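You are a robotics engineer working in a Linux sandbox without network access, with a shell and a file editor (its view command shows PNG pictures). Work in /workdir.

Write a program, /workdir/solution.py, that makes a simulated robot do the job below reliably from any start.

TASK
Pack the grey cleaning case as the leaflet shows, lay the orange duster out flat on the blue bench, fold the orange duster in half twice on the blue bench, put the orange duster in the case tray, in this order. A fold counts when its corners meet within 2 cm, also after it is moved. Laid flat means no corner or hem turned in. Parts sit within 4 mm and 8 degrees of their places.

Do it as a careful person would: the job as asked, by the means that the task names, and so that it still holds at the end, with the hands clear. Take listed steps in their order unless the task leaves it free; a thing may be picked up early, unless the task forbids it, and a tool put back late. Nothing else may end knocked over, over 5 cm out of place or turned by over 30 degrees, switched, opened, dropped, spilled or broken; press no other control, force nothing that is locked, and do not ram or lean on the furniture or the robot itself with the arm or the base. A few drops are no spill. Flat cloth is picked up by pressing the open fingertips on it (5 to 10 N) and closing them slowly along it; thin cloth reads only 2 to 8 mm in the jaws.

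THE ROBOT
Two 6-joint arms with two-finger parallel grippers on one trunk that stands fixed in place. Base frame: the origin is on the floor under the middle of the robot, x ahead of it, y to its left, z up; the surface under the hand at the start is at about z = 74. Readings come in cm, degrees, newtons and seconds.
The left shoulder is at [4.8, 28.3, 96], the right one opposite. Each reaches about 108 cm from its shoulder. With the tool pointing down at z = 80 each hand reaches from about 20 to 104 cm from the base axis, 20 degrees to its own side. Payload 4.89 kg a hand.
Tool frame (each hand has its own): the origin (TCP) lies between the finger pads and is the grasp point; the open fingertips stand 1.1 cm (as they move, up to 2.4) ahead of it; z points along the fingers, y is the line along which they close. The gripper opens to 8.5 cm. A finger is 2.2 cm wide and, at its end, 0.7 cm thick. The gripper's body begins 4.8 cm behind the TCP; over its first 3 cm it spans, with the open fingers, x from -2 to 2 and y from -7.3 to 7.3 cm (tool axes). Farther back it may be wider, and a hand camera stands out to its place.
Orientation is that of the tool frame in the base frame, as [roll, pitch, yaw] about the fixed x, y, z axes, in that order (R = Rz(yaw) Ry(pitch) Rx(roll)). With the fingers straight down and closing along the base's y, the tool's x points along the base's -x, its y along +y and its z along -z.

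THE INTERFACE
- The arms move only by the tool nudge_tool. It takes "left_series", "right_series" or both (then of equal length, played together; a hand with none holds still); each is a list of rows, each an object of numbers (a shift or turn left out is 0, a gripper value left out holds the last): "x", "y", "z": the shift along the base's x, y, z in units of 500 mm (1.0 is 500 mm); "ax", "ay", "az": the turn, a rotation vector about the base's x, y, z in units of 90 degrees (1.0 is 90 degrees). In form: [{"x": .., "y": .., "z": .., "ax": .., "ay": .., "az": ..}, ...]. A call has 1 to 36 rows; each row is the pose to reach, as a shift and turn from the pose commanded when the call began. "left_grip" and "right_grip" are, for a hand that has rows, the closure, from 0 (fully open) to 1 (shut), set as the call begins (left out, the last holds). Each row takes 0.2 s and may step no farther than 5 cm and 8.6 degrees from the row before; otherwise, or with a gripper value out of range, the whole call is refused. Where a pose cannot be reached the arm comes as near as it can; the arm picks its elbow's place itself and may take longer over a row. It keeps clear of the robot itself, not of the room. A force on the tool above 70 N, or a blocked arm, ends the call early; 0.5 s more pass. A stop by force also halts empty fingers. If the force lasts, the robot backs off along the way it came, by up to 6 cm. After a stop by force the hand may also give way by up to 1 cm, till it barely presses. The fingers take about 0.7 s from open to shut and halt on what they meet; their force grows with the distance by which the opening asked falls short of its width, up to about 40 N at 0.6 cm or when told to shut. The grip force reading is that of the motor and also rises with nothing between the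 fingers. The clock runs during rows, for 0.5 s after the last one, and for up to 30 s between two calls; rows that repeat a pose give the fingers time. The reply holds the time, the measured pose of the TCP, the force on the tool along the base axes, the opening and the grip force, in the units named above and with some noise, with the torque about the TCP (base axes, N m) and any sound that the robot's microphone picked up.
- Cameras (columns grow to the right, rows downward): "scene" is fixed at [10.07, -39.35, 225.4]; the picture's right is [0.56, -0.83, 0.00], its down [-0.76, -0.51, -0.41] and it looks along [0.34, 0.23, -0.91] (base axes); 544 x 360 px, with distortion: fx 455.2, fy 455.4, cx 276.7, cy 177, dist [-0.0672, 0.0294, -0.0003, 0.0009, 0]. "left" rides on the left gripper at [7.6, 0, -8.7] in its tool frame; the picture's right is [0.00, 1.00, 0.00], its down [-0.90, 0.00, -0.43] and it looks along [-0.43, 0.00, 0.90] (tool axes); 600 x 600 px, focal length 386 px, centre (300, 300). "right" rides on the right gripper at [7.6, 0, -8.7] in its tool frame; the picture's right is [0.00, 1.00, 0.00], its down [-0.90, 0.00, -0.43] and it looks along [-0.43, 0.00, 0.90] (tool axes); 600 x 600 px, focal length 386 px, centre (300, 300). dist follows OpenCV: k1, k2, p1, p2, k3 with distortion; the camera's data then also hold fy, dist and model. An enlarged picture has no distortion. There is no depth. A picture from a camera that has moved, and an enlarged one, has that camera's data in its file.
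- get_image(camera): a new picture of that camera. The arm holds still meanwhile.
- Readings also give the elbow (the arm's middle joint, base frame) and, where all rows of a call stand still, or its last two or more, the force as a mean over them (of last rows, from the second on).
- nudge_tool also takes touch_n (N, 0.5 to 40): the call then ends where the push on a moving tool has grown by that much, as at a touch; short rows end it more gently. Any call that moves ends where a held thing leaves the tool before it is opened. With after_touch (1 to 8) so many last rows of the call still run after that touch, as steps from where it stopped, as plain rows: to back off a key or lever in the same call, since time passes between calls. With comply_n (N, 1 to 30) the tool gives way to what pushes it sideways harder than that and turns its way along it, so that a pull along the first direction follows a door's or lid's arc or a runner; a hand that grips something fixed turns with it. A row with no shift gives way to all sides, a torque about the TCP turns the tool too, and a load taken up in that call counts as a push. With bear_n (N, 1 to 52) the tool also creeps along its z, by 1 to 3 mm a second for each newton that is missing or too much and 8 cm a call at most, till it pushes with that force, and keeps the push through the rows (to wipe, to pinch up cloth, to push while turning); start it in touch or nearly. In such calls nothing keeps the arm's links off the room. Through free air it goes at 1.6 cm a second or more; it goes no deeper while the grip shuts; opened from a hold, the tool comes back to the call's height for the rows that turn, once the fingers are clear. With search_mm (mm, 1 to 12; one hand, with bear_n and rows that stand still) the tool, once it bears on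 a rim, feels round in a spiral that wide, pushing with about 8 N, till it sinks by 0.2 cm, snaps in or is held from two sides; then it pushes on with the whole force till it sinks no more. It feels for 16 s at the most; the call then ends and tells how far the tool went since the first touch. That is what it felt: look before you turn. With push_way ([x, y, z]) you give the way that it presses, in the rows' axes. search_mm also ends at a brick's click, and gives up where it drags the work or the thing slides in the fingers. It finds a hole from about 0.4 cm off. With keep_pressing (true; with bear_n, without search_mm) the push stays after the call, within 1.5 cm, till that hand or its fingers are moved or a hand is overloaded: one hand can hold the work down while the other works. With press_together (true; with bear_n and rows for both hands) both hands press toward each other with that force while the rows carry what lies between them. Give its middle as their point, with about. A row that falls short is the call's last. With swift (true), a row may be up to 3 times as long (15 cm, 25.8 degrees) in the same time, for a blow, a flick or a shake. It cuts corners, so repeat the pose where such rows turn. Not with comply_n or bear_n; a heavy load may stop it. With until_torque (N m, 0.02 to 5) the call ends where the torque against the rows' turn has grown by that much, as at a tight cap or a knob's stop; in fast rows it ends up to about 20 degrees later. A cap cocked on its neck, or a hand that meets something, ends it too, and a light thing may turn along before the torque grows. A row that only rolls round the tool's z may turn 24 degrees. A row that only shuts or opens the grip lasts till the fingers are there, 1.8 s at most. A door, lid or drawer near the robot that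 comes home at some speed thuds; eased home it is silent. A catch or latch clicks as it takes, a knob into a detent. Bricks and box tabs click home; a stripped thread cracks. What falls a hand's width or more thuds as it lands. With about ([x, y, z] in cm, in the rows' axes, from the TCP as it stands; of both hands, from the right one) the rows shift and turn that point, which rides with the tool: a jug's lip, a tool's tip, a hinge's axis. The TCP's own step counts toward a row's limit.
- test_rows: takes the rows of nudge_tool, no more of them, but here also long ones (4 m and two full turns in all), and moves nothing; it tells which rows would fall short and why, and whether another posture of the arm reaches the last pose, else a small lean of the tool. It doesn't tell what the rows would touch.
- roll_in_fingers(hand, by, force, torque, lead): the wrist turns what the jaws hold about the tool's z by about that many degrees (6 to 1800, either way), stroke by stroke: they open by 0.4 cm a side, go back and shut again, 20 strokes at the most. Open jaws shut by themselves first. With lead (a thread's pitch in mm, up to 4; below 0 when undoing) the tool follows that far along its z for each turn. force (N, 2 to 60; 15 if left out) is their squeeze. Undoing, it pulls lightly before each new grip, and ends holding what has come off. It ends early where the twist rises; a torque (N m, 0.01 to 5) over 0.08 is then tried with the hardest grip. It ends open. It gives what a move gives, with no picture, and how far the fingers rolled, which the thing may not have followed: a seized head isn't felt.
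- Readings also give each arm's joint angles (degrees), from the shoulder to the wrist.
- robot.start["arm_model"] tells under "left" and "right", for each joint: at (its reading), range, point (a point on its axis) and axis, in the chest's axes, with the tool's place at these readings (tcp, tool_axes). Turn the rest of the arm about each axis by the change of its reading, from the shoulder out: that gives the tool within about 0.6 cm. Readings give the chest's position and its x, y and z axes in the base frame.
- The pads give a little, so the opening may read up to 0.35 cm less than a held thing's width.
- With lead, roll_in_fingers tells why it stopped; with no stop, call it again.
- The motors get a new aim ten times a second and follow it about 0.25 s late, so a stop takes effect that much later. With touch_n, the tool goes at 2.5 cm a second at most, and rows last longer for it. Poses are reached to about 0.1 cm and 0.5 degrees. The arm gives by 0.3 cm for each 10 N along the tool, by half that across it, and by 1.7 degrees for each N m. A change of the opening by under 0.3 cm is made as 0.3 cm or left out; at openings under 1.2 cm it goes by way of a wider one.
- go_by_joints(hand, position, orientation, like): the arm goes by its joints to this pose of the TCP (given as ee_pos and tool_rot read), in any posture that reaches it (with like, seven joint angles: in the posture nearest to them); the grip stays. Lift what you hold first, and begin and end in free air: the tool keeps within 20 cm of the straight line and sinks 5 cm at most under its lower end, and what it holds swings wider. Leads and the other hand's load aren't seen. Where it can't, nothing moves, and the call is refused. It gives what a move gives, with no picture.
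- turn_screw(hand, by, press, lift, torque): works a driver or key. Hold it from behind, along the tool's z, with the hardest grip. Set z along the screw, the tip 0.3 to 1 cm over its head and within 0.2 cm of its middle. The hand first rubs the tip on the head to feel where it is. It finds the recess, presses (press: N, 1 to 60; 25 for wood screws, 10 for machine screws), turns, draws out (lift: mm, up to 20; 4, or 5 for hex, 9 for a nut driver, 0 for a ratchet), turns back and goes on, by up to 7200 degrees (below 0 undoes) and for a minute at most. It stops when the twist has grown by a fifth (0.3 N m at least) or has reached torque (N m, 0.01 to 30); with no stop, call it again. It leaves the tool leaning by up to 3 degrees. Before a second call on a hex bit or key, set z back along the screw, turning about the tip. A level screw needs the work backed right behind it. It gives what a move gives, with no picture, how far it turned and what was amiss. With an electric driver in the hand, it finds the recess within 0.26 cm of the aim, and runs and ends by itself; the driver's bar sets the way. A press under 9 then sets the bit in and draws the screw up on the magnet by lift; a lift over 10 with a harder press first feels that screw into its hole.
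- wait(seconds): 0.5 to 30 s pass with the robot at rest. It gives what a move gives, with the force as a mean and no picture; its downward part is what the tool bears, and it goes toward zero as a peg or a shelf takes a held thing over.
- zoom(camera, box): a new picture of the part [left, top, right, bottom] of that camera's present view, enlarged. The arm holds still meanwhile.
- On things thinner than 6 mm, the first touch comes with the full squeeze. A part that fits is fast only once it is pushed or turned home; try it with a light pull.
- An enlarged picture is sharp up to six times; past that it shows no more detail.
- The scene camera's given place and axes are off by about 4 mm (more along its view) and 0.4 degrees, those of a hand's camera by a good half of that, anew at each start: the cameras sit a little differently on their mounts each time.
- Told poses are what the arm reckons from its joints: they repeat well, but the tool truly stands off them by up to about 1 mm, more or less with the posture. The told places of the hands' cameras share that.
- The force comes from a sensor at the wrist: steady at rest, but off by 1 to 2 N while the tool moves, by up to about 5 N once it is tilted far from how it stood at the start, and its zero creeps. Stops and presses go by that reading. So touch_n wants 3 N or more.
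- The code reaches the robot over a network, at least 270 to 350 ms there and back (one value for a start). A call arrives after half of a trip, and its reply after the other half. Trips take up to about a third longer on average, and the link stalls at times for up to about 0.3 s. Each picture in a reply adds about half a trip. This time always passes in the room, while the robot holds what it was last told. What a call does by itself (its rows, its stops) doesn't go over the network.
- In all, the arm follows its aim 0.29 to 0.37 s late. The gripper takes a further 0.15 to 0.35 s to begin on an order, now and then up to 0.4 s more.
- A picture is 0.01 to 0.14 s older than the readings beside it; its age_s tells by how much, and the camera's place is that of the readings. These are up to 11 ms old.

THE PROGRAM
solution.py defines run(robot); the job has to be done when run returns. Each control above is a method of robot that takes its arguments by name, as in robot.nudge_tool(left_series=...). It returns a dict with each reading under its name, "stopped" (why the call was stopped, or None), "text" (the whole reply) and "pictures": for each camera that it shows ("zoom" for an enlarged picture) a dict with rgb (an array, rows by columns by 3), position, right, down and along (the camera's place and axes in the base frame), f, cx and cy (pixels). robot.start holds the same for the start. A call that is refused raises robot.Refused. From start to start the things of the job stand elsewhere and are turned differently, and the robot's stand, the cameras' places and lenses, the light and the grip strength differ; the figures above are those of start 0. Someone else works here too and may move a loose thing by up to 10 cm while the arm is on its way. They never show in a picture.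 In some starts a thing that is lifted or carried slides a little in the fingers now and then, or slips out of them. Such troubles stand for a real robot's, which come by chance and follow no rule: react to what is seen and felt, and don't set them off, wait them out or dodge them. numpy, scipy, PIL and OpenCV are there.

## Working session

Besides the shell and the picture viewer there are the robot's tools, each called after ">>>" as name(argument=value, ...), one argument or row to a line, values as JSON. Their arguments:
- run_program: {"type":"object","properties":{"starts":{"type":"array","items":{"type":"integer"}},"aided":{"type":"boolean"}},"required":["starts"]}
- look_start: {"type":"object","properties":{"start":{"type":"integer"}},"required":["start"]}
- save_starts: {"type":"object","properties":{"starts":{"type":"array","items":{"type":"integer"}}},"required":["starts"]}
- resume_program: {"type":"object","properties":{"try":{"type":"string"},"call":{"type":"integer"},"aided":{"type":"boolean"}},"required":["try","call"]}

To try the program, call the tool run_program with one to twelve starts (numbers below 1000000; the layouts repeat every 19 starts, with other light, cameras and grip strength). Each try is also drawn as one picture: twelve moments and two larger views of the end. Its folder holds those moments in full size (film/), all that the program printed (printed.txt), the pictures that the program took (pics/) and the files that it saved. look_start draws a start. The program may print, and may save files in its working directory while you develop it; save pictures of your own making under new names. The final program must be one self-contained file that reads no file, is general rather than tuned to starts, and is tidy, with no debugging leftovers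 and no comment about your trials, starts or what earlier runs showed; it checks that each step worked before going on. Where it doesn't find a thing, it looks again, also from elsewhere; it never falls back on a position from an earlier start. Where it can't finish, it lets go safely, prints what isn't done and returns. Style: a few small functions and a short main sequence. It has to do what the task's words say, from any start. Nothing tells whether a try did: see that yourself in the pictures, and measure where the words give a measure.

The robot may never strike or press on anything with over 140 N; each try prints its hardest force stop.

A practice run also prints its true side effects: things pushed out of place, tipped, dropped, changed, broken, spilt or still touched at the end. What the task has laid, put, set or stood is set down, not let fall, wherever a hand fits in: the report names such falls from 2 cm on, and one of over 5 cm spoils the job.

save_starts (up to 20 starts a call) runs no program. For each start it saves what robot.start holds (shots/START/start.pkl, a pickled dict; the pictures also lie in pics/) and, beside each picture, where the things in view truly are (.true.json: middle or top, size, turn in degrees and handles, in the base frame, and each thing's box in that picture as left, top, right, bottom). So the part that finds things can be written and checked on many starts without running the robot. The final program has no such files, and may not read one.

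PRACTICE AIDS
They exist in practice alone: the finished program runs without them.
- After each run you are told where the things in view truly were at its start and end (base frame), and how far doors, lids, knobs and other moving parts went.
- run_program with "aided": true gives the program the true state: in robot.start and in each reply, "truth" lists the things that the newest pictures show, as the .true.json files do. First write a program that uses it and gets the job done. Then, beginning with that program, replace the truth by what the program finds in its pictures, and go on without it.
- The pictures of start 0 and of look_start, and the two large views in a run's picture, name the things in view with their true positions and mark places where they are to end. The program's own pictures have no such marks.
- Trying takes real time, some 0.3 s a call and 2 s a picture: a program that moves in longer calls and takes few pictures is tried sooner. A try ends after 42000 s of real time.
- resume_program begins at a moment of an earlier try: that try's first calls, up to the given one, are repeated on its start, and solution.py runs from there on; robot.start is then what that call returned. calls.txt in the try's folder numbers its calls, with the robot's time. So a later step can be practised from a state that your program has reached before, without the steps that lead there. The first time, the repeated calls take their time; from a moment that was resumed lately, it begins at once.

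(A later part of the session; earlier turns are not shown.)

```bash
cd /workdir; cat dev/p1_see.py
```

```text
# ---------------------------------------------------------------- the parts and the case

# sections: (from, to, radius, colours) up from the foot; mark: its telling colour and that colour's height;
# socket: its place along the row; hole: the socket's half widths; hold: the fingertips' height on it.
Part = namedtuple("Part", "name sections mark socket hole hold")
CAN, TUBE, JAR, BRUSH, BOTTLE, VIAL = PARTS = (
    Part("contact cleaner can", ((0, 9.1, 2.25, (RED,)), (9.1, 9.55, 2.2, (WHITE,)), (9.55, 12.45, 2.05, (RED,))),
         (RED, 8.0), 9.65, (2.35, 2.35), 7.5),
    Part("swab tube", ((0, 7.6, 1.25, (GREEN,)), (7.6, 8.8, 1.36, (WHITE,))),
         (GREEN, 3.8), 5.05, (1.35, 1.35), 6.2),
    Part("polish jar", ((0, 4.2, 2.0, (YELLOW,)), (4.2, 5.5, 2.08, (DARK, WHITE))),
         (YELLOW, 2.1), 0.7, (2.1, 2.1), 3.5),
    Part("dusting brush", ((0, 8.5, 0.65, (DARK,)), (8.5, 10.05, 0.6, (WHITE, DARK)), (10.05, 12.2, 0.5, (YELLOW,))),
         (YELLOW, 11.1), -3.3, (0.7, 0.9), 7.0),
    Part("spirit bottle", ((0, 5.7, 1.7, (WHITE,)), (5.7, 8.2, 0.9, (BLUE,))),
         (BLUE, 7.3), -6.9, (1.8, 1.8), 3.7),
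    Part("dial oil vial", ((0, 5.1, 0.85, (BROWN, DARK, ORANGE)), (5.1, 7.8, 0.63, (DARK,))),
         (BROWN, 4.2), -10.6, (0.94, 0.94), 3.6),
)
CASE_SIZE, TRAY_SIZE = np.array([28.0, 25.0]), np.array([20.0, 24.2])
CASE_TOP, SOCKET_FLOOR, TRAY_FLOOR = BENCH_Z + 3.6, BENCH_Z + 0.55, BENCH_Z + 0.4
SOCKET_ROW, TRAY_MIDDLE = 10.3, -3.6

# Where a part is: the middle of its foot and the direction to its cap.
Place = namedtuple("Place", "foot axis")


def length(part):
    return part.sections[-1][1]


def radius(part):
    return 0.8 if part is BRUSH else max(section[2] for section in part.sections)


def stands(place):
    return place.axis[2] > 0.7


def middle(part, place):
    return place.foot + place.axis * length(part) / 2


def either_way(part, place):
    """The place, and for a lying part also the same place end for end."""
    return [place] if stands(place) else [place, Place(place.foot + place.axis * length(part), -place.axis)]


def solids(part, place, extra=0.0):
    """The rim points of each of the part's sections."""
    first = unit(np.cross(place.axis, [0.1, 0.2, 0.3]))
    rim = ring(24)[:, :2] @ np.array([first, np.cross(place.axis, first)])
    return [np.concatenate([place.foot + level * place.axis + (size + extra) * rim
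                            for level in (low - extra, high + extra)]) for low, high, size, _ in part.sections]


def colour_worth(colours):
    """What each colour counts where a section of these colours should show."""
    worth = np.zeros(GREY + 1)
    worth[[BENCH, GREY]] = -0.4, 0.2 if DARK in colours else -0.6
    worth[list(colours)] = 1
    return worth


def likeness(view, part, place):
    """How well the picture shows the part there (up to 1), and how much of it is in view."""
    bodies = solids(part, place)
    outline = view.pixels(np.concatenate(bodies))
    halo = max(int(0.35 * view.focal / norm(view.position - place.foot)), 5)
    low = np.maximum(outline.min(axis=0) - halo - 1, 0).astype(int)
    high = np.minimum(outline.max(axis=0) + halo + 2, view.colours.shape[::-1]).astype(int)
    if (high - low < 3).any():
        return 0.0, 0.0
    seen = view.colours[low[1]:high[1], low[0]:high[0]]
    drawn = np.zeros_like(seen)
    level = (view.position - place.foot) @ place.axis
    for index in np.argsort([-abs(level - (section[0] + section[1]) / 2) for section in part.sections]):
        view.fill(drawn, bodies[index], index + 2, low)
    fringe, around = (cv2.dilate(drawn, np.ones((2 * size + 1,) * 2, np.uint8)) > 0 for size in (1, halo))
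    drawn[around & ~fringe] = 1
    counts = np.bincount((drawn * 11 + seen).ravel(), minlength=55).reshape(5, 11)[1:len(bodies) + 2]
    counts[:, UNSEEN] = 0
    areas = counts.sum(axis=1) + 1e-6
    right = np.array([row @ colour_worth(section[3]) for row, section in zip(counts[1:], part.sections)])
    weights = areas[1:] ** 0.5
    alone = counts[0, [BENCH, GREY]].sum() / areas[0]
    score = (right / areas[1:]) @ weights / weights.sum() * (0.15 + 0.85 * alone)
    return score, min(areas[1:].sum() / cv2.contourArea(cv2.convexHull(outline.astype(np.float32))), 1.0)


def joint_likeness(views, part, place):
    scores, shares = np.transpose([likeness(view, part, place) for view in views])
    return scores @ shares / max(shares.sum(), 0.7)


def best_likeness(views, part, place):
    """The joint likeness, allowing each camera to be off by a few millimetres."""
    shifts = [Place(place.foot + [x, y, 0], place.axis) for x, y in product((-0.3, -0.15, 0, 0.15, 0.3), repeat=2)]
    scores, shares = np.transpose([max(likeness(view, part, shifted) for shifted in shifts) for view in views])
    return scores @ shares / max(shares.sum(), 0.7)


def fit_part(views, part, place, halvings, free=False):
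    """Move a guessed place over the bench, or `free` in space, till it fits best; returns score and place."""
    centre = middle(part, place)

    def placed(values):
        axis = Rotation.from_rotvec(values[3:], degrees=True).apply(place.axis)
        return Place(centre + values[:3] - axis * length(part) / 2, axis)

    steps = [0.6, 0.6, 0.6 * free, 8 * free, 8 * free, 0 if stands(place) else 6]
    best, values = climb(lambda trial: joint_likeness(views, part, placed(trial)), np.zeros(6), steps, halvings)
    return best, placed(values)


def guesses(view, part, floor):
    """For each patch of the part's telling colour, a list of standing places and one of lying places."""
    colour, level = part.mark
    blur = 0.3 * radius(part) * view.focal / (view.position[2] - floor)
    patch = cv2.GaussianBlur((view.colours == colour).astype(np.float32), (0, 0), blur) > 0.25
    for pixel in cv2.connectedComponentsWithStats(patch.astype(np.uint8))[3][1:]:
        yield [Place(at(view.on_level(pixel, floor + level + more), floor), UP) for more in (-1.5, 0, 1.5)]
        yield [Place(view.on_level(pixel, floor + radius(part)) - axis * level, axis) for axis in ring(36)]


def find_part(views, part, allowed, free=False):
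    """The part's best fit (score, place) in these pictures; `allowed` tells where its middle may be."""
    fits = []
    for view, floor in product(views, (BENCH_Z, CASE_TOP)[:1 + free]):
        groups = [[place for place in group if allowed(middle(part, place))] for group in guesses(view, part, floor)]
        for group in list(filter(None, groups))[:24]:
            fits.append(fit_part(views, part, max(group, key=lambda place: likeness(view, part, place)[0]), 1))
    places = [fit_part(views, part, place, 3, free)[1]
              for _, rough in sorted(fits, key=lambda fit: -fit[0])[:3] for place in either_way(part, rough)]
    score, place = max(((best_likeness(views, part, place), place) for place in places),
                       key=lambda fit: fit[0], default=(0, None))
    log(f"find {part.name} {score:.2f}", place and np.round([*middle(part, place), *place.axis], 1))
    return score, place


def blank_out(view, part, place):
    """Hide a known part, so that it is not taken for another."""
    for body in solids(part, place, 0.3):
        view.fill(view.colours, body, UNSEEN)


def in_case(case, points):
    """Base-frame places of points given from the case's middle; case is (x, y, yaw)."""
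    return turn("z", case[2]).apply(points) + at(case, 0)


def over_case(case, points, size=CASE_SIZE, centre=0.0):
    """Whether the points lie over the case, or over another rectangle of it."""
    local = (np.asarray(points)[..., :2] - case[:2]) @ turn("z", case[2]).as_matrix()[:2, :2]
    return (abs(local - [centre, 0]) < size / 2).all(axis=-1)


def seat(case, part):
    """The part's place in its socket."""
    return Place(in_case(case, [SOCKET_ROW, part.socket, SOCKET_FLOOR]), UP)


def shows_seated(view, case, part):
    """Whether the part's telling colour shows above its socket."""
    colour, level = part.mark
    level = max(level, CASE_TOP - SOCKET_FLOOR + 0.6)
    size = next(size for _, high, size, _ in part.sections if high > level)
    flank = seat(case, part).foot + level * UP + 0.9 * size * ring(24)
    share = np.mean(view.sample(view.colours, flank + [[[0, 0, -0.3]], [[0, 0, 0]], [[0, 0, 0.3]]]) == colour)
    log(f"seated {part.name} {share:.2f}")
    return share > 0.08


def socket_rims(parts):
    """Points on the sockets' rims, from the case's middle, and their outward directions."""
    points, outward = [], []
    for part in parts:
        if part is BRUSH:
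            normals = np.repeat(ring(4), 3, axis=0)
            offsets = normals * [*part.hole, 0] + np.cross(UP, normals) * np.tile([-0.35, 0, 0.35], 4)[:, None]
        else:
            normals = ring(40)
            offsets = normals * part.hole[0]
        points.append(offsets + [SOCKET_ROW, part.socket, CASE_TOP])
        outward.append(normals)
    return np.concatenate(points), np.concatenate(outward)


def rim_contrast(view, case, parts, width):
    """How much lighter the case is just outside the sockets' rims than just inside."""
    points, outward = socket_rims(parts)
    outer, inner = (view.sample(view.grey, in_case(case, points + sign * width * outward), 1) for sign in (1, -1))
    usable = (view.sample(view.colours, in_case(case, points + width * outward)) != UNSEEN) & (inner > 0)
    return float(np.mean(np.clip((outer - inner) / (outer + 5), -0.3, 0.3) * usable))


def rim_edges(view, case, parts):
    """Pixels at which the sockets' rims show, with the rim points they belong to."""
    points, outward = socket_rims(parts)
    steps = np.arange(-0.25, 0.251, 0.01)
    lines = in_case(case, (points[:, None] + steps[:, None] * outward[:, None]).reshape(-1, 3))
    lines = lines.reshape(len(points), -1, 3)
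    grey = view.sample(view.grey, lines, 1)
    rise = (grey[:, 10:] - grey[:, :-10]) / (grey[:, -8:].mean(axis=1, keepdims=True) + 5)
    peak = rise.max(axis=1, keepdims=True)
    weights = np.maximum(rise - 0.7 * peak, 0) + 1e-9
    offsets = weights @ steps[5:-5] / weights.sum(axis=1)
    good = (peak[:, 0] > 0.09) & (peak[:, 0] < 0.75) & (abs(offsets) < 0.17)
    good &= (view.sample(view.colours, lines) != UNSEEN).all(axis=1)
    return view.pixels(in_case(case, points + offsets[:, None] * outward))[good], points[good], outward[good]


def rim_errors(view, edges, case):
    pixels, points, outward = edges
    seen = view.on_level(pixels, CASE_TOP)
    return np.sum((seen - in_case(case, points)) * turn("z", case[2]).apply(outward), axis=1)


def fit_case(view, guess, parts, span=1.5):
    """The case's place from the rims of these parts' empty sockets, and the rims' contrast."""
    pivot = np.array([SOCKET_ROW, np.mean([part.socket for part in parts]), 0])
    start = in_case(guess, pivot)[:2]

    def placed(values):
        return np.array([*(values[:2] - turn("z", values[2]).apply(pivot)[:2]), values[2]])

    shifts = np.arange(-span, span + 0.01, 0.25)
    grid = [np.array([*start, guess[2]]) + (x, y, 0) for x, y in product(shifts, shifts)]
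    values = max(grid, key=lambda trial: rim_contrast(view, placed(trial), parts, 0.2))
    turning = 1.5 if len(parts) > 1 else 0
    for width in (0.2, 0.1):
        _, values = climb(lambda trial: rim_contrast(view, placed(trial), parts, width),
                          values, [width, width, turning], 2)
    for _ in range(2):
        edges = rim_edges(view, placed(values), parts)
        if len(edges[0]) < 8:
            return guess, 0.0
        values = least_squares(lambda trial: np.append(rim_errors(view, edges, placed(trial)),
                                                       0.03 * (trial[2] - guess[2])),
                               values, loss="soft_l1", f_scale=0.02).x
    return placed(values), rim_contrast(view, placed(values), parts, 0.1)


def calibrate(views, case):
    """The camera's true mounting and the case's place, from the sockets seen from several poses."""
    edges = [rim_edges(view, fit_case(view, case, PARTS)[0], PARTS) for view in views]

    def errors(values):
        for view in views:
            view.remount(values[:6])
        misses = np.concatenate([rim_errors(view, edge, values[6:]) for view, edge in zip(views, edges)])
        return np.append(0.05 * np.arctan(misses / 0.05), 0.25 * values[:6])

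    fit = least_squares(errors, [0] * 6 + [*case])
    log("calibration", np.round(fit.x, 3), np.std(fit.fun), np.mean(fit.fun), len(fit.fun))
    return fit.x[:6], fit.x[6:]


class Plan:
    """A grid of cells on a level plane, to lay pictures out as seen from above."""

    def __init__(self, low=(20, -85), high=(110, 80), cell=0.5):
        self.low, self.cell = np.array(low, float), cell
        self.cells = np.stack(np.meshgrid(*(np.arange(a, b, cell) for a, b in zip(low, high)), indexing="ij"), axis=-1)

    def points(self, z):
        return np.dstack([self.cells, np.full(self.cells.shape[:2], z)])

    def colours(self, views, z):
        return np.array([view.sample(view.colours, self.points(z)) for view in views])

    def value(self, image, points):
        index = np.clip(np.rint((np.asarray(points)[..., :2] - self.low) / self.cell), 0, np.array(image.shape) - 1)
        return image[tuple(np.moveaxis(index.astype(int), -1, 0))]

    def outline(self, points):
        """The cells inside the convex outline of these points."""
        index = np.rint((np.asarray(points)[:, :2] - self.low) / self.cell).astype(np.int32)
        return cv2.fillConvexPoly(np.zeros(self.cells.shape[:2], np.uint8), cv2.convexHull(index[:, ::-1].copy()), 1) > 0

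    def opened(self, mask, size):
        """The mask without what is narrower than size."""
        return cv2.morphologyEx(mask.astype(np.uint8), cv2.MORPH_OPEN, np.ones((int(size / self.cell) | 1,) * 2)) > 0

    def distance(self, mask):
        """How far each cell is from the mask."""
        return distance_transform_edt(~mask) * self.cell if mask.any() else np.full(mask.shape, 99.0)


def largest(mask):
    """The largest connected patch of the mask."""
    count, labels, stats, _ = cv2.connectedComponentsWithStats(mask.astype(np.uint8))
    return labels == 1 + np.argmax(stats[1:, cv2.CC_STAT_AREA]) if count > 1 else mask


def find_case(view):
    """The case's rough place from a picture that shows all of it, or None."""
    plan = Plan(cell=0.4)
    colours = plan.colours([view], CASE_TOP - 1)[0]
    offsets = Plan((-22, -22), (22.2, 22.2), plan.cell).cells
    fits = []
    for yaw in range(-40, 41, 2):
        inside, around = (over_case(np.array([0, 0, yaw]), offsets, CASE_SIZE + extra) for extra in (0.5, 4))
        seen, dark, seen_around, bare = (
            cv2.filter2D(mask.astype(np.float32), -1, zone / zone.sum()) for mask, zone in (
                (colours != UNSEEN, inside), (np.isin(colours, (DARK, GREY)), inside),
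                (colours != UNSEEN, around & ~inside), (colours == BENCH, around & ~inside)))
        merit = dark / np.maximum(seen, 0.85) * bare / np.maximum(seen_around, 0.7)
        fits.append((merit.max(), *plan.cells.reshape(-1, 2)[np.argmax(merit)], yaw))
    log("find case", np.round(max(fits), 2))
    return np.array(max(fits)[1:]) if max(fits)[0] > 0.55 else None


def mark_case(view, case):
    """Tell the case's plain grey from the darker things on it."""
    plain = (view.colours == DARK) & over_case(case, view.ground(CASE_TOP - 1), CASE_SIZE + 1)
    if plain.any():
        view.colours[plain & (view.grey > 0.68 * np.median(view.grey[plain]))] = GREY


class Survey:
    """The bench top, the loose parts on it and the room around them, from pictures taken high up."""

    def __init__(self, views, case, parts):
        self.plan = plan = Plan()
        self.case = case
        bare = (plan.colours(views, BENCH_Z) == BENCH).any(axis=0)
        top = plan.outline(plan.cells[largest(plan.opened(bare, 2.5)) | over_case(case, plan.cells, CASE_SIZE + 6)])
        self.inside = plan.distance(~top) - plan.distance(top)
        self.walls = over_case(case, plan.cells) & ~over_case(case, plan.cells, TRAY_SIZE - 0.6, TRAY_MIDDLE)
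        self.places = {part: seat(case, part) for part in PARTS if part not in parts}
        for view in views:
            self.tidy(view, None)
        for part in parts:
            score, place = find_part(views, part, lambda point: plan.value(self.inside, point) > -1.5)
            if score > 0.43:
                self.places[part] = place
                for view in views:
                    blank_out(view, part, place)
        covered = ~bare & (plan.colours(views, BENCH_Z) != UNSEEN).any(axis=0)
        self.taken = plan.opened(covered & (self.inside > 1) & ~over_case(case, plan.cells, CASE_SIZE + 4), 1.5)

    def tidy(self, view, wanted):
        """Hide in a picture the room beyond the bench, the duster and the known parts but the wanted one."""
        beyond = self.plan.value(self.inside, view.ground(BENCH_Z)) < 0.8
        view.colours[beyond & np.isin(view.colours, (DARK, BROWN, WHITE, ORANGE))] = UNSEEN
        kernel = np.ones((int(view.focal / (view.position[2] - BENCH_Z)) * 2 + 1,) * 2, np.uint8)
        duster = cv2.dilate(cv2.erode((view.colours == ORANGE).astype(np.uint8), kernel), kernel, iterations=2)
        view.colours[(duster > 0) & np.isin(view.colours, (ORANGE, BROWN))] = BENCH
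        mark_case(view, self.case)
        for part in self.places.keys() - {wanted}:
            blank_out(view, part, self.places[part])
        return view

    def footprint(self, part):
        return self.plan.outline(np.concatenate(solids(part, self.places[part])))

    def room(self, part, low=False):
        """How far each cell is from the things other than this part; `low` counts the case's walls too."""
        taken = self.taken | self.walls & low
        for other in self.places.keys() - {part}:
            taken |= self.footprint(other)
        return self.plan.distance(taken)
```

```bash
cd /workdir; cat dev/p2_pack.py; cat dev/p4_fold.py; cat dev/x2.py; for r in 010 011; do cat runs/${r}_start3/log.txt | cut -c1-260; ls runs/${r}_start3/pics | grep png | tr '\n' ' '; done
```

```text
# ---------------------------------------------------------------- packing

TRAVEL_Z = 91.0
LOOKOUT_Z = 116.0
HOVER = 2.7
YAW_RANGE = {"left": (-150, 110), "right": (-110, 150)}
# Lookouts of the left and the right hand, from the case's middle.
SURVEY_SPOTS = (((-8, 66), (-6, 18)), ((2, 46), (4, 4)), ((-18, 80), (-14, 34)), ((16, 74), (12, 36)))


def parked(hand, case):
    return (at([46, 50], LOOKOUT_Z) if hand == "left" else in_case(case, [-5, -3, LOOKOUT_Z])), tool()


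def withdraw(rig):
    """Draw low hands back along their fingers, to above everything on the bench."""
    for hand in HANDS:
        position, rotation = rig.pose(hand)
        if position[2] < TRAVEL_Z + 5:
            back = position - rotation.apply([0, 0, 9])
            rig.go(hand, (back, rotation), (at(back, max(back[2], TRAVEL_Z + 8)), rotation))


def locate_case(rig, empty):
    """Look for the case from above with the right hand; the sockets of these parts are empty."""
    for spot in ((48, -36), (58, -30), (44, -44), (54, -20)):
        rig.go("right", (at(spot, LOOKOUT_Z), tool()), settle=1)
        view = rig.look("right")
        case = find_case(view)
        if case is not None:
            return fit_case(view, case, empty)[0] if empty else case
    raise Failed("the case is not in sight")


def calibrate_on_case(rig, case):
    """Measure the right camera's mounting on the empty sockets; returns the case's refined place."""
    views = []
    for yaw, offset in ((-70, (0, -3, 20)), (0, (2, 0, 14)), (90, (0, 8, 22)), (90, (-6, 4, 12))):
        pose = in_case(case, np.add([SOCKET_ROW, 0, CASE_TOP], offset)), tool(case[2] + yaw)
        rig.go("right", pose, settle=1)
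        views.append(rig.look_at("right", in_case(case, socket_rims(PARTS)[0]), 45))
    rig.mount["right"], case = calibrate(views, case)
    return case


def survey(rig, case, parts, first):
    """Look over the bench with both hands, from more places until the first of the parts is found."""
    views = []
    withdraw(rig)
    for spots in np.roll(SURVEY_SPOTS, -first, axis=0):
        rig.move({hand: [(at(case[:2] + spot, LOOKOUT_Z), tool())] for hand, spot in zip(HANDS, spots)},
                 gaps=dict.fromkeys(HANDS, OPEN), settle=1)
        views += [rig.look(hand) for hand in HANDS]
        found = find_case(views[-1]) if spots[1][1] < 20 else None
        if found is not None and norm(found[:2] - case[:2]) > 2:
            case = locate_case(rig, parts)
        seen = Survey(deepcopy(views), case, parts)
        if parts[0] in seen.places:
            return seen
    raise Failed(f"the {parts[0].name} is not in sight")


def grasp_pose(part, place, yaw, along):
    """The tool pose that takes a standing part by its top, or a lying one `along` from its foot."""
    if stands(place):
        rotation, tips = swing(UP, place.axis) * tool(yaw), place.foot + part.hold * place.axis
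    else:
        flat = bearing(place.axis)
        rotation = swing(heading(flat), place.axis) * tool(yaw + wrap(flat - yaw, 180))
        tips = place.foot + along * place.axis + rotation.apply([0, 0, min(radius(part) - 0.25, 1.2)])
    return tips - rotation.apply([0, 0, tip_length(2 * radius(part))]), rotation


def overhead(part, place, yaw):
    """The tool pose that has the camera above the part, with all of it in view."""
    return at(middle(part, place) + (7.6 if stands(place) else 4.5) * heading(yaw), TRAVEL_Z), tool(yaw)


def choose_grasp(seen, hand, part, options):
    """Of these (yaw, along), the first within reach that leaves the fingers room, or None."""
    place, ranked = seen.places[part], []
    room = seen.room(part, low=not stands(place))
    for rank, (yaw, along) in enumerate(options):
        position, rotation = grasp_pose(part, place, yaw, along)
        span = radius(part) + np.array([0.8, 1.5, 3.0, 4.5])
        gaps = seen.plan.value(room, position + np.outer([span, -span], rotation.apply([0, 1, 0]))).reshape(2, 4)
        if (YAW_RANGE[hand][0] < yaw < YAW_RANGE[hand][1] and reaches(hand, position, rotation)
                and reaches(hand, *overhead(part, place, yaw)) and gaps[:, :2].min() > 0.6):
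            ranked.append((min(gaps.min(), 3.0) - 0.02 * rank, yaw, along))
    return max(ranked)[1:] if ranked else None


def free_spot(seen, part):
    """A clear spot on the bench near the case that both hands reach."""
    room = np.minimum(seen.room(part, low=True), seen.inside + 2) * ~over_case(seen.case, seen.plan.cells)
    spots = seen.plan.points(BENCH_Z)[::4, ::4].reshape(-1, 3)
    merit = np.minimum(room[::4, ::4].ravel(), 10) - 0.1 * norm(spots - in_case(seen.case, [0, 22, BENCH_Z]))
    return next(spot for spot in spots[np.argsort(-merit)]
                if all(reaches(hand, spot + 3 * UP, tool()) for hand in HANDS))


def holds_part(rig, hand):
    return hand in rig.held and 0.7 < rig.gap(hand) < 5


def hold(rig, hand, part, place):
    """Shut the fingers on a part at this place, and note how it sits in them."""
    rig.grip({hand: 0}, rows=2)
    position, rotation = rig.pose(hand)
    rig.held[hand] = Place(rotation.inv().apply(place.foot - position), rotation.inv().apply(place.axis))
    log("gripped", rig.gap(hand), rig.state[f"{hand}_gripper_force"])
    if not holds_part(rig, hand):
        raise Failed(f"the {hand} hand missed the {part.name}")


def held_place(rig, hand):
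    position, rotation = rig.pose(hand)
    return Place(position + rotation.apply(rig.held[hand].foot), rotation.apply(rig.held[hand].axis))


def with_foot_at(rig, hand, foot, rotation):
    """The tool pose that brings the held part's foot there."""
    return foot - rotation.apply(rig.held[hand].foot), rotation


def carry(rig, hand, part, *feet, rotation=None, **options):
    """Take the held part's foot through these points."""
    rotation = rig.rotation(hand) if rotation is None else rotation
    stopped = rig.go(hand, *(with_foot_at(rig, hand, foot, rotation) for foot in feet), **options)
    if not holds_part(rig, hand) or stopped and "touch_n" not in options:
        raise Failed(f"the {part.name} did not get where it was carried")


def low_way(seen, part, start, end):
    """Points for the held part's foot: close over the bench, around or else over what is in the way."""
    room, clearance = seen.room(part), 5.0 if stands(start) else 12.0
    aside, ways = unit(np.cross(UP, end - start.foot)), []
    count = int(norm(end - start.foot) / 8) + 1
    for detour in (0, 5, -5, 10, -10):
        via = (start.foot + end) / 2 + detour * aside
        way = np.concatenate([np.linspace(start.foot, via, count, endpoint=False), np.linspace(via, end, count + 1)])
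        levels = np.where(over_case(seen.case, way, CASE_SIZE + 5), CASE_TOP + HOVER, BENCH_Z + HOVER)
        levels[seen.plan.value(room, way) < clearance] = BENCH_Z + 11
        way[:, 2] = maximum_filter(levels, 3)
        cost = way[:, 2].mean() + 0.05 * abs(detour) + 9 * (detour != 0 and seen.plan.value(seen.inside, via) < 10)
        ways.append((cost, way))
    way = min(ways, key=lambda option: option[0])[1]
    way[:2, 2] = np.maximum(way[:2, 2], start.foot[2] + 1)
    return way


def transport(rig, hand, part, seen, feet, rotation):
    """Lift the held part and take its foot through these points."""
    way, first = low_way(seen, part, held_place(rig, hand), feet[0]), rig.rotation(hand)
    change = (rotation * DOWN.inv()).as_rotvec() - (first * DOWN.inv()).as_rotvec()
    turns = [Rotation.from_rotvec((first * DOWN.inv()).as_rotvec() + share * change) * DOWN
             for share in np.linspace(0, 1, len(way))]
    poses = [with_foot_at(rig, hand, *step) for step in [*zip(way, turns), *product(feet, [rotation])]]
    if rig.go(hand, *poses, settle=1) or not holds_part(rig, hand):
        raise Failed(f"the {part.name} did not get where it was carried")


def release(rig, hand, part):
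    rig.grip({hand: 2 * radius(part) + 1.6}, rows=2)
    del rig.held[hand]
    rig.shift(hand, rig.rotation(hand).apply([0, 0, -10]))


def set_down(rig, hand, part, seen):
    """Put the held part on a clear spot; a lying part ends with its top toward the right."""
    spot, axis = free_spot(seen, part), rig.held[hand].axis
    if axis[2] > -0.7:
        rotation = tool(90 * np.sign(axis[0]))
        spot = spot + radius(part) * UP - rotation.apply(axis) * length(part) / 2
    else:
        rotation = tool(30, 60) if part is BRUSH else tool()
    transport(rig, hand, part, seen, [spot + HOVER * UP], rotation)
    carry(rig, hand, part, spot - 0.8 * UP, touch_n=3.5)
    release(rig, hand, part)


def take(rig, hand, part, seen, grasp):
    """Look closely at the part and grip it where it rests."""
    place = seen.places[part]
    position, rotation = overhead(part, place, grasp[0])
    rig.move({hand: [(position + 10 * UP, rotation), (position, rotation)],
              OTHER[hand]: [parked(OTHER[hand], seen.case)] * 2}, settle=1)
    view = seen.tidy(rig.look_at(hand, np.concatenate(solids(part, place)), 45), part)
    (score, place), *reversed_fit = (fit_part([view], part, guess, 6) for guess in either_way(part, place))
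    log(f"close look {part.name} {score:.2f}", np.round([*middle(part, place), bearing(place.axis)], 2), [round(f[0], 2) for f in reversed_fit])
    if score < max([0.4] + [fit[0] for fit in reversed_fit]):
        raise Failed(f"the {part.name} is not where it was thought to be")
    position, rotation = grasp_pose(part, place, *grasp)
    depth = length(part) - part.hold if stands(place) else 2 * radius(part)
    clear = position - rotation.apply([0, 0, depth + 1])
    rig.go(hand, (at(clear, max(clear[2], TRAVEL_Z - 2)), rotation), (clear, rotation),
           gap=2 * radius(part) + 1.8, settle=2)
    if rig.go(hand, (position, rotation), touch_n=4) and norm(rig.position(hand) - position) > 0.9:
        raise Failed(f"something is in the way at the {part.name}")
    hold(rig, hand, part, place)
    if part is BRUSH and not stands(place) and rig.gap(hand) > 1.4:
        hold(rig, hand, part, Place(place.foot - 0.2 * UP, place.axis))


def inspect(rig, hand, part, seen):
    """Find the part's place in space from two close pictures, as it may lean or lie on something."""
    centre, views = middle(part, seen.places[part]), []
    rig.go(OTHER[hand], parked(OTHER[hand], seen.case))
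    for offset in ([-10, 0, 7], [0, 8 * np.sign(-centre[1]), 7]):
        position, rotation = overhead(part, seen.places[part], 0)
        rig.go(hand, (position + offset, rotation), settle=1)
        views.append(seen.tidy(rig.look(hand), part))
    score, place = find_part(views, part, lambda point: norm(point - centre) < 12, free=True)
    if score < 0.35:
        raise Failed(f"the {part.name} is no longer where it was")
    if place.axis[2] > 0.99 or abs(place.axis[2]) < 0.12:
        axis = UP if stands(place) else heading(bearing(place.axis))
        place = Place(middle(part, place) - axis * length(part) / 2, axis)
    seen.places[part] = place


def drag_clear(rig, hand, part, seen):
    """Draw a lying part away from what it lies against, with the fingertips on it."""
    place = seen.places[part]
    top = middle(part, place) + (radius(part) + tip_length(0)) * UP
    across = unit(np.cross(UP, place.axis))
    way = max((across, -across), key=lambda way: seen.plan.value(seen.room(part, low=True), top + 2.5 * way))
    rotation = tool(wrap(bearing(across), 180))
    rig.go(hand, (at(top, TRAVEL_Z + 4), rotation), (top + 2 * UP, rotation), gap=0)
    rig.go(hand, (top - UP, rotation), touch_n=3)
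    rig.shift(hand, 4 * way, speed=4, bear_n=3)


def relay(rig, part, seen):
    """Move the part to where it can be taken better."""
    place = seen.places[part]
    if stands(place):
        options = [(yaw, 0) for yaw in sorted(range(-90, 91, 15), key=abs)]
    else:
        options = [(wrap(bearing(place.axis) + flip), length(part) * share)
                   for share in (0.45, 0.3, 0.6, 0.15, 0.7) for flip in (0, 180)]
    for hand in HANDS:
        grasp = choose_grasp(seen, hand, part, options)
        if grasp:
            take(rig, hand, part, seen, grasp)
            return set_down(rig, hand, part, seen)
    if stands(place):
        raise Failed(f"the {part.name} is out of reach")
    drag_clear(rig, nearer_hand(middle(part, place)), part, seen)


def nearer_hand(point):
    return "left" if point[1] > 0 else "right"


def hand_over(rig, part, seen):
    """Pass a part that the left hand took lying to the right hand, which takes it by its top."""
    foot = free_spot(seen, part) + [0, 4, 11]
    transport(rig, "left", part, seen, [foot], tool(-90))
    axis, rotation = tool(90, 45).apply(-UP), tool(90, 45)
    rig.move({"left": [with_foot_at(rig, "left", foot, tool(-90, 45))],
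              "right": [(foot + (length(part) + 8) * axis, rotation)]}, gaps={"right": 2 * radius(part) + 2.4})
    if not holds_part(rig, "left"):
        raise Failed(f"the {part.name} slipped out of the left hand")
    place = held_place(rig, "left")
    position = place.foot + place.axis * (part.hold + tip_length(2 * radius(part)))
    rig.go("right", (position + (length(part) - part.hold + 1) * axis, rotation), settle=1)
    if rig.go("right", (position, rotation), touch_n=5):
        raise Failed(f"the {part.name} sits askew in the left hand")
    hold(rig, "right", part, place)
    release(rig, "left", part)
    foot = held_place(rig, "right").foot
    rig.move({"left": [parked("left", seen.case)], "right": [with_foot_at(rig, "right", foot, tool(90))]})


def lower_into_socket(rig, part, foot, rotation):
    """Lower the held part till it touches, and feel for the socket if it has stopped too high."""
    carry(rig, "right", part, at(foot, CASE_TOP + HOVER - 0.4), rotation=rotation, settle=1)
    carry(rig, "right", part, foot - 1.2 * UP, rotation=rotation, touch_n=4)
    log("lowered", part.name, np.round(held_place(rig, "right").foot - foot, 2), rig.state["right_force"])
    if held_place(rig, "right").foot[2] > SOCKET_FLOOR + 1.5:
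        found = rig.grip({"right": 0}, rows=3, bear_n=8, search_mm=10)
        log("searched", np.round(held_place(rig, "right").foot - foot, 2))
        if not found or held_place(rig, "right").foot[2] > SOCKET_FLOOR + 2.5:
            raise Failed(f"the {part.name} did not go into its socket")


def insert(rig, part, seen):
    """Carry the part over its socket, look again, seat it and see that it stands there."""
    yaw = 0 if part is BRUSH and rig.gap("right") > 1.4 else 90
    way = [(SOCKET_ROW - 7, 12), (SOCKET_ROW - 7, part.socket), (SOCKET_ROW, part.socket)]
    way = way[int(over_case(seen.case, held_place(rig, "right").foot)):]
    transport(rig, "right", part, seen, [in_case(seen.case, [*point, CASE_TOP + HOVER]) for point in way],
              tool(yaw + seen.case[2]))
    view = seen.tidy(rig.look("right"), part)
    blank_out(view, part, held_place(rig, "right"))
    case, contrast = fit_case(view, seen.case, PARTS[PARTS.index(part):][:3])
    log("case", np.round(case, 2), round(contrast, 2), truth("grey cleaning case") and truth("grey cleaning case")["centre"])
    if contrast > 0.1:
        seen.case = case
    foot = seat(seen.case, part).foot
    lower_into_socket(rig, part, foot, tool(yaw + seen.case[2]))
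    release(rig, "right", part)
    rig.go("right", (at(foot - 12 * heading(seen.case[2]), TRAVEL_Z + 6), tool()), gap=OPEN, settle=1)
    if not shows_seated(rig.look("right"), seen.case, part):
        raise Failed(f"the {part.name} does not stand in its socket")


def pack_part(rig, part, seen, careful):
    """One step toward packing the part; returns whether it is in."""
    if careful or over_case(seen.case, middle(part, seen.places[part]), CASE_SIZE + 4):
        inspect(rig, nearer_hand(seen.places[part].foot), part, seen)
    place = seen.places[part]
    if stands(place):
        hand, options = "right", [(yaw, 0) for yaw in sorted(range(-45, 140, 15), key=lambda yaw: abs(yaw - 85))]
    else:
        hand, options = "left", [(bearing(place.axis), along) for along in (2.5, 1.5, 3.5) if along < part.hold - 1.9]
    grasp = choose_grasp(seen, hand, part, options)
    log("grasp", hand, grasp)
    if grasp is None:
        relay(rig, part, seen)
        return False
    take(rig, hand, part, seen, grasp)
    if hand == "left":
        hand_over(rig, part, seen)
    insert(rig, part, seen)
    return True


def put_back(rig, part, seen):
    """After a failed step: set down the part, if a hand still holds it."""
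    for hand in ("right", "left"):
        if holds_part(rig, hand):
            try:
                set_down(rig, hand, part, seen)
            except Failed:
                pass
    rig.held.clear()


def pack(rig):
    """Put the parts in their sockets in the leaflet's order; returns the case's place."""
    case = calibrate_on_case(rig, locate_case(rig, PARTS))
    for index, part in enumerate(PARTS):
        failures = 0
        for _ in range(12):
            seen = survey(rig, case, PARTS[index:], failures // 2)
            try:
                packed = pack_part(rig, part, seen, failures % 3 == 2)
            except Failed as failure:
                log("FAILED:", failure, rig.gap("left"), rig.gap("right"))
                put_back(rig, part, seen)
                packed, failures = False, failures + 1
            case = seen.case
            if packed:
                break
        else:
            raise Failed(f"the {part.name} is not packed")
    return case


def fingertips(rig, hand):
    return rig.position(hand) + rig.rotation(hand).apply([0, 0, tip_length(rig.gap(hand))])


def smooth(rig, case, duster, index):
    """Hold the duster down with one hand and stroke one of its corners outward with the other."""
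    corner = duster.corners[index]
    outward = unit(corner - duster.centre)
    hand = "left" if outward[1] > 0 else "right"
    spots = {hand: corner - 9 * outward, OTHER[hand]: duster.centre - 12 * outward}
    yaws = {hand: closing_along(outward, -30 * SIDE[hand]) for hand in HANDS}
    rig.move({hand: [tips_at(hand, at(spot, BENCH_Z + z), tool(yaws[hand])) for z in (15, 0.8)] for hand, spot in spots.items()},
             gaps=dict.fromkeys(HANDS, 0), settle=1)
    rig.grip({OTHER[hand]: 0}, rows=4, bear_n=12, keep_pressing=True)
    press(rig, [hand], 3)
    rig.shift(hand, 12 * outward, speed=8, bear_n=3)
    log("smoothed", [rig.state[h + "_force"] for h in HANDS])
    rig.move({hand: [(rig.position(hand) + 10 * UP, rig.rotation(hand))] for hand in HANDS})


def edge_middles(duster, way):
    """The middles of the two sides that run along the way, the one to its left first."""
    middles = (duster.corners + np.roll(duster.corners, -1, axis=0)) / 2
    order = np.argsort(middles @ np.cross(way, UP))
    return middles[order[0]], middles[order[-1]]


def fold(rig, case, grips, way, end, gap):
    """Pinch the duster up along its middle line and lay both halves out together along the way."""
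    pinch(rig, case, grips, gap)
    centre = np.mean([spot for spot, _ in grips.values()], axis=0)
    route = [at(centre, BENCH_Z + 15)] + lay_route(end, way, 12.8, OPT["drag"])
    carry_cloth(rig, {hand: [(point + (spot - centre) * [1, 1, 0], yaw) for point in route] for hand, (spot, yaw) in grips.items()}, speed=OPT["speed"])
    let_go(rig, grips, OPT["open"])


def fold_once(rig, case, duster):
    left, right = edge_middles(duster, heading(0))
    across = unit(left - right)
    way = np.cross(UP, across)
    grips = {"left": (left - 2.2 * across, closing_along(way, -90)), "right": (right + 2.2 * across, closing_along(way, 90))}
    fold(rig, case, grips, way, work_spot(case) + 9 * way, OPT["gap1"])


def fold_again(rig, case, duster):
    far, near = edge_middles(duster, heading(-90))
    way = np.cross(unit(far - near), UP)
    fold(rig, case, {"right": ((far + near) / 2 + OPT["toward"] * unit(far - near), closing_along(way, 0))}, way, duster.centre + 8 * way, OPT["gap2"])

def run(robot):
    rig = Rig(Spy(robot))
    try:
        case = pack(rig)
        print("packed", _LOG["clock"], _LOG["n"], case.round(2))
        lay_flat(rig, case, at(case[:2] + [11, 63], BENCH_Z))
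        print("flat", _LOG["clock"], _LOG["n"])
    except Failed as failure:
        print("not done:", failure)
[694s #4 r5] duster 836 sides [28.4 27.9 27.8 28.5] corners [[71.9, 26.9], [43.6, 26.2], [43.7, -1.6], [71.5, -1.6]]
[694s #4 r5]   true [[43.5, -1.9, 74.1], [71.1, -1.1, 75.4], [71.8, 27.4, 74.5], [43.2, 26.7, 74.3]] open 0.98 top 75.4 sides [28.6 27.6 28.5 28.6] [40.7 39.4]
[694s #4 r5] A [45.  23.4 74.2] 1.4084802814946187 0
[694s #4 r5] B [46.2  0.8 74.2] -44.99156443666975 -90.00000000000003
[705s #8 r35] pinched {'left': ([70.7, 24.0], 1, 0.24), 'right': ([69.1, 0.8], -45, 0.0)} [[74.15, 7.5], [74.07, 9.0]]
316_right.png 317_left.png 318_right.png 320_right.png [693s #4 r290] duster 837 sides [28.3 27.8 28.  28.5] corners [[71.9, 27.0], [43.6, 26.2], [43.6, -1.5], [71.6, -1.5]]
[693s #4 r290]   true [[43.5, -1.9, 74.1], [71.1, -1.1, 75.4], [71.8, 27.4, 74.5], [43.2, 26.7, 74.3]] open 0.98 top 75.4 sides [28.6 27.6 28.5 28.6] [40.7 39.4]
[693s #4 r290] D [45.  23.4 74.2] 1.4462635476694743 0
[693s #4 r290] C [45.9 -0.1 74.2] 89.96373478516071 0
[705s #8 r320] pinched {'left': ([70.7, 24.0], 1, 0.24), 'right': ([69.3, -0.1], 90, 0.24)} [[74.12, 7.4], [74.05, 8.6]]
[709s #11 r343]   true [[44.8, -2.7, 74.1], [49.5, 0.4, 78.6], [50.4, 24.0, 78.6], [43.6, 26.3, 74.4]] open 0.46 top 80.3 sides [29.   7.2 23.6  8.3] [27.6 26.9]
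[712s #14 r358]   true [[44.3, -2.3, 74.1], [46.0, -0.2, 75.0], [46.5, 24.7, 75.7], [42.7, 26.6, 74.2]] open 0.43 top 77.4 sides [28.9  2.8 24.9  4.5] [27.1 27. ]
[726s #22 r381] duster 375 sides [11.6 28.9 12.3 29.7] corners [[54.7, 27.3], [43.2, 26.1], [44.9, -2.8], [57.2, -2.3]]
[726s #22 r381]   true [[44.6, -2.8, 74.1], [45.7, -0.4, 75.3], [46.2, 26.5, 75.2], [42.7, 26.5, 74.1]] open 0.45 top 76.4 sides [29.4  2.9 26.9  3.7] [29.4 27.1]
315_left.png 316_right.png 318_right.png 324_left.png 325_right.png 327_left.png 328_right.png 331_left.png 332_right.png 337_right.png 
```

```bash
cd /workdir; cat dev/mont.py; python3 dev/mont.py 2>/dev/null; P=runs/011_start3/pics; python3 - <<'E'
import cv2,numpy as np
P='/workdir/runs/011_start3/pics/'
ims=[cv2.imread(P+n+'.png') for n in '324_left 325_right 327_left 328_right 331_left 332_right 318_right 337_right'.split()]
ims=[cv2.resize(i,(450,450)) for i in ims]
cv2.imwrite('/workdir/view/a.png',np.vstack([np.hstack(ims[0::2]),np.hstack(ims[1::2])]))
E
```

```text
import sys,glob,cv2,numpy as np,os
def mont(files,out,cols=3,size=500):
    ims=[]
    for f in files:
        im=cv2.imread(f); s=size/max(im.shape[:2]); im=cv2.resize(im,None,fx=s,fy=s,interpolation=cv2.INTER_AREA)
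        cv2.putText(im,os.path.basename(f)[:-4],(4,16),0,0.55,(0,255,255),2); ims.append(im)
    H=max(i.shape[0] for i in ims)
    ims=[cv2.copyMakeBorder(i,0,H-i.shape[0],0,size-i.shape[1],0) for i in ims]
    while len(ims)%cols: ims.append(np.zeros_like(ims[0]))
    cv2.imwrite(out,np.vstack([np.hstack(ims[i:i+cols]) for i in range(0,len(ims),cols)]))
if __name__=='__main__':
    mont(sys.argv[4:],'/workdir/view/'+sys.argv[1]+'.png',int(sys.argv[2]),int(sys.argv[3]))
```

View /workdir/view/a.png

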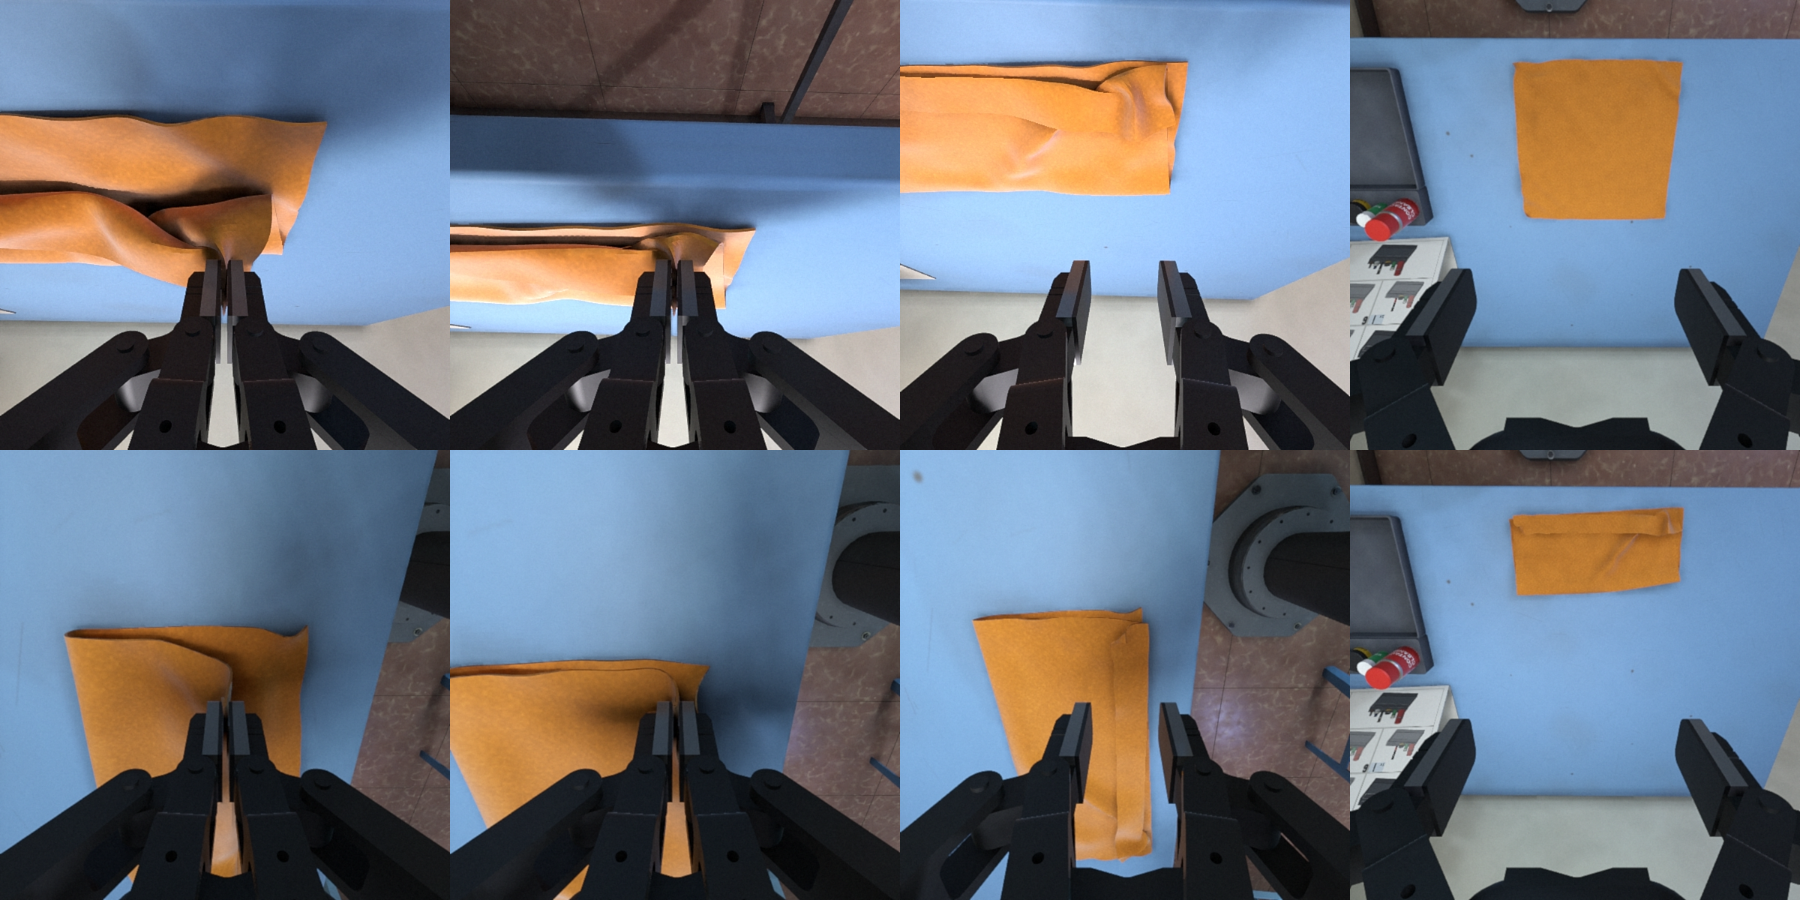

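```bash
cd /workdir; cut -c1-230 runs/008_start3/log.txt | grep -E "pinched|true|taut" | sed -E 's/ r[0-9]+\]/]/' | head -30; head -c 900 runs/008_start3/texts.txt; sed -n 255,270p runs/008_start3/calls.txt | cut -c1-150
```

```text
[615s #4]   true [[43.2, -0.5, 74.1], [70.5, -1.6, 75.3], [72.7, 27.0, 74.5], [45.3, 27.1, 74.1]] open 0.96 top 75.8 sides [27.7 27.3 28.7 27.4]
[628s #7] pinched {'left': ([69.8, 23.8], -48, 0.21), 'right': ([68.4, 1.1], 40, 0.24)} [[74.14, 6.4], [74.04, 7.0]]
[634s #9] taut 19.7 24.0 [(0.12, -1.6), (0.24, 3.1)]
[653s #18]   true [[48.0, -1.5, 74.1], [75.2, 0.1, 75.4], [75.3, 28.4, 74.3], [47.1, 27.2, 74.2]] open 0.95 top 75.7 sides [28.7 27.3 28.3 28.2]
[664s #22] pinched {'left': ([50.5, 24.0], 49, 0.21), 'right': ([51.0, 1.3], -43, 0.15)} [[74.11, 8.5], [74.09, 6.8]]
[670s #24] taut 19.7 23.7 [(0.21, -2.0), (0.12, 3.3)]
[691s #34]   true [[43.5, -1.9, 74.1], [71.1, -1.1, 75.4], [71.8, 27.4, 74.5], [43.2, 26.7, 74.3]] open 0.98 top 75.4 sides [28.6 27.6 28.5 28.6]
[703s #38] pinched {'left': ([69.2, 24.0], -42, 0.15), 'right': ([68.8, 1.3], 45, 0.21)} [[74.14, 7.4], [74.06, 7.7]]
[708s #40] taut 19.7 23.8 [(0.15, -1.3), (0.21, 2.8)]
[724s #47]   true [[47.8, -3.1, 74.1], [74.8, -0.9, 75.2], [74.9, 27.0, 74.1], [47.1, 25.9, 74.3]] open 0.96 top 76.1 sides [29.  27.1 27.9 27.8]
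[738s #51] pinched {'left': ([50.6, 22.8], 51, 0.21), 'right': ([51.0, -0.3], -45, 0.36)} [[74.13, 7.6], [74.07, 6.8]]
[744s #53] taut 20.1 23.4 [(0.21, -2.0), (0.21, 3.1)]
[759s #60]   true [[42.9, -1.0, 74.8], [70.2, -0.7, 75.6], [72.0, 27.3, 74.3], [44.0, 27.1, 74.3]] open 0.96 top 75.6 sides [28.1 27.3 28.1 28. ]
[774s #64] pinched {'left': ([69.7, 24.3], -43, 0.21), 'right': ([68.6, 1.3], 46, 0.45)} [[74.11, 7.3], [74.04, 7.7]]
[779s #66] taut 20.0 23.1 [(0.15, 1.6), (0.33, 1.1)]
[798s #75]   true [[47.8, -2.6, 74.3], [75.4, 0.5, 74.9], [75.6, 27.3, 74.4], [46.9, 26.2, 74.3]] open 0.97 top 75.2 sides [28.8 27.8 26.8 28.7]
[813s #79] pinched {'left': ([49.9, 23.6], 49, 0.27), 'right': ([50.4, -0.2], -43, 0.12)} [[74.14, 7.2], [74.07, 8.6]]
[824s #84]   true [[52.0, 23.4, 76.0], [53.8, 31.1, 74.1], [58.9, 31.9, 74.2], [73.5, 24.6, 74.2]] open 0.37 top 78.9 sides [21.6  8.1  5.2 16.3]
#1 taken
#2 taken
#3 clock: 614.8
left_ee_pos: [46.01, 50.0, 116.0]
left_tool_rot: [179.9, 0.0, 179.9]
left_force: [0.2, 0.9, 0.1]
left_wrist_torque: [-0.09, 0.03, 0.0]
left_finger_gap: 8.52
left_gripper_force: 0.1
left_joint angles: [-30.4, -14.4, 0.0, 100.0, 85.7, 90.1, -30.5]
left_elbow: [-2.81, 36.1, 137.19]
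right_ee_pos: [54.65, 8.71, 120.93]
right_tool_rot: [-180.0, 0.2, 179.9]
right_force: [0.0, 0.7, -0.5]
right_wrist_torque: [-0.11, 0.02, 0.01]
right_finger_gap: 8.52
right_gripper_force: 0.1
right_joint angles: [35.2, 30.9, 0.0, 40.3, 71.3, 90.1, 35.3]
right_elbow: [23.4, -28.8, 132.52]
left joints allow a turn about the tool's z of: [140.0, -200.0]
right joints allow a turn about the tool's z of: [140.0, -210.0]
chest position: [0.0, 0.01, 95.98]
chest axes: [[1.0, 0.0, 0.0], [0.0, 1.0, 0.0], [0.0, 0.0, 1.0]]
#4 taken
#5 clock: 619.8
left_ee_pos: [69.85, 23.76, 77.21]
left_tool_255 664.0 s nudge_tool
256 667.6 s nudge_tool
257 669.8 s nudge_tool
258 673.8 s nudge_tool
259 675.6 s nudge_tool
260 677.4 s nudge_tool
261 679.2 s nudge_tool
262 682.0 s nudge_tool
263 684.0 s nudge_tool
264 685.9 s nudge_tool
265 687.7 s nudge_tool
266 690.8 s nudge_tool
267 691.1 s get_image
268 695.8 s nudge_tool
269 697.6 s nudge_tool
270 699.4 s nudge_tool
```

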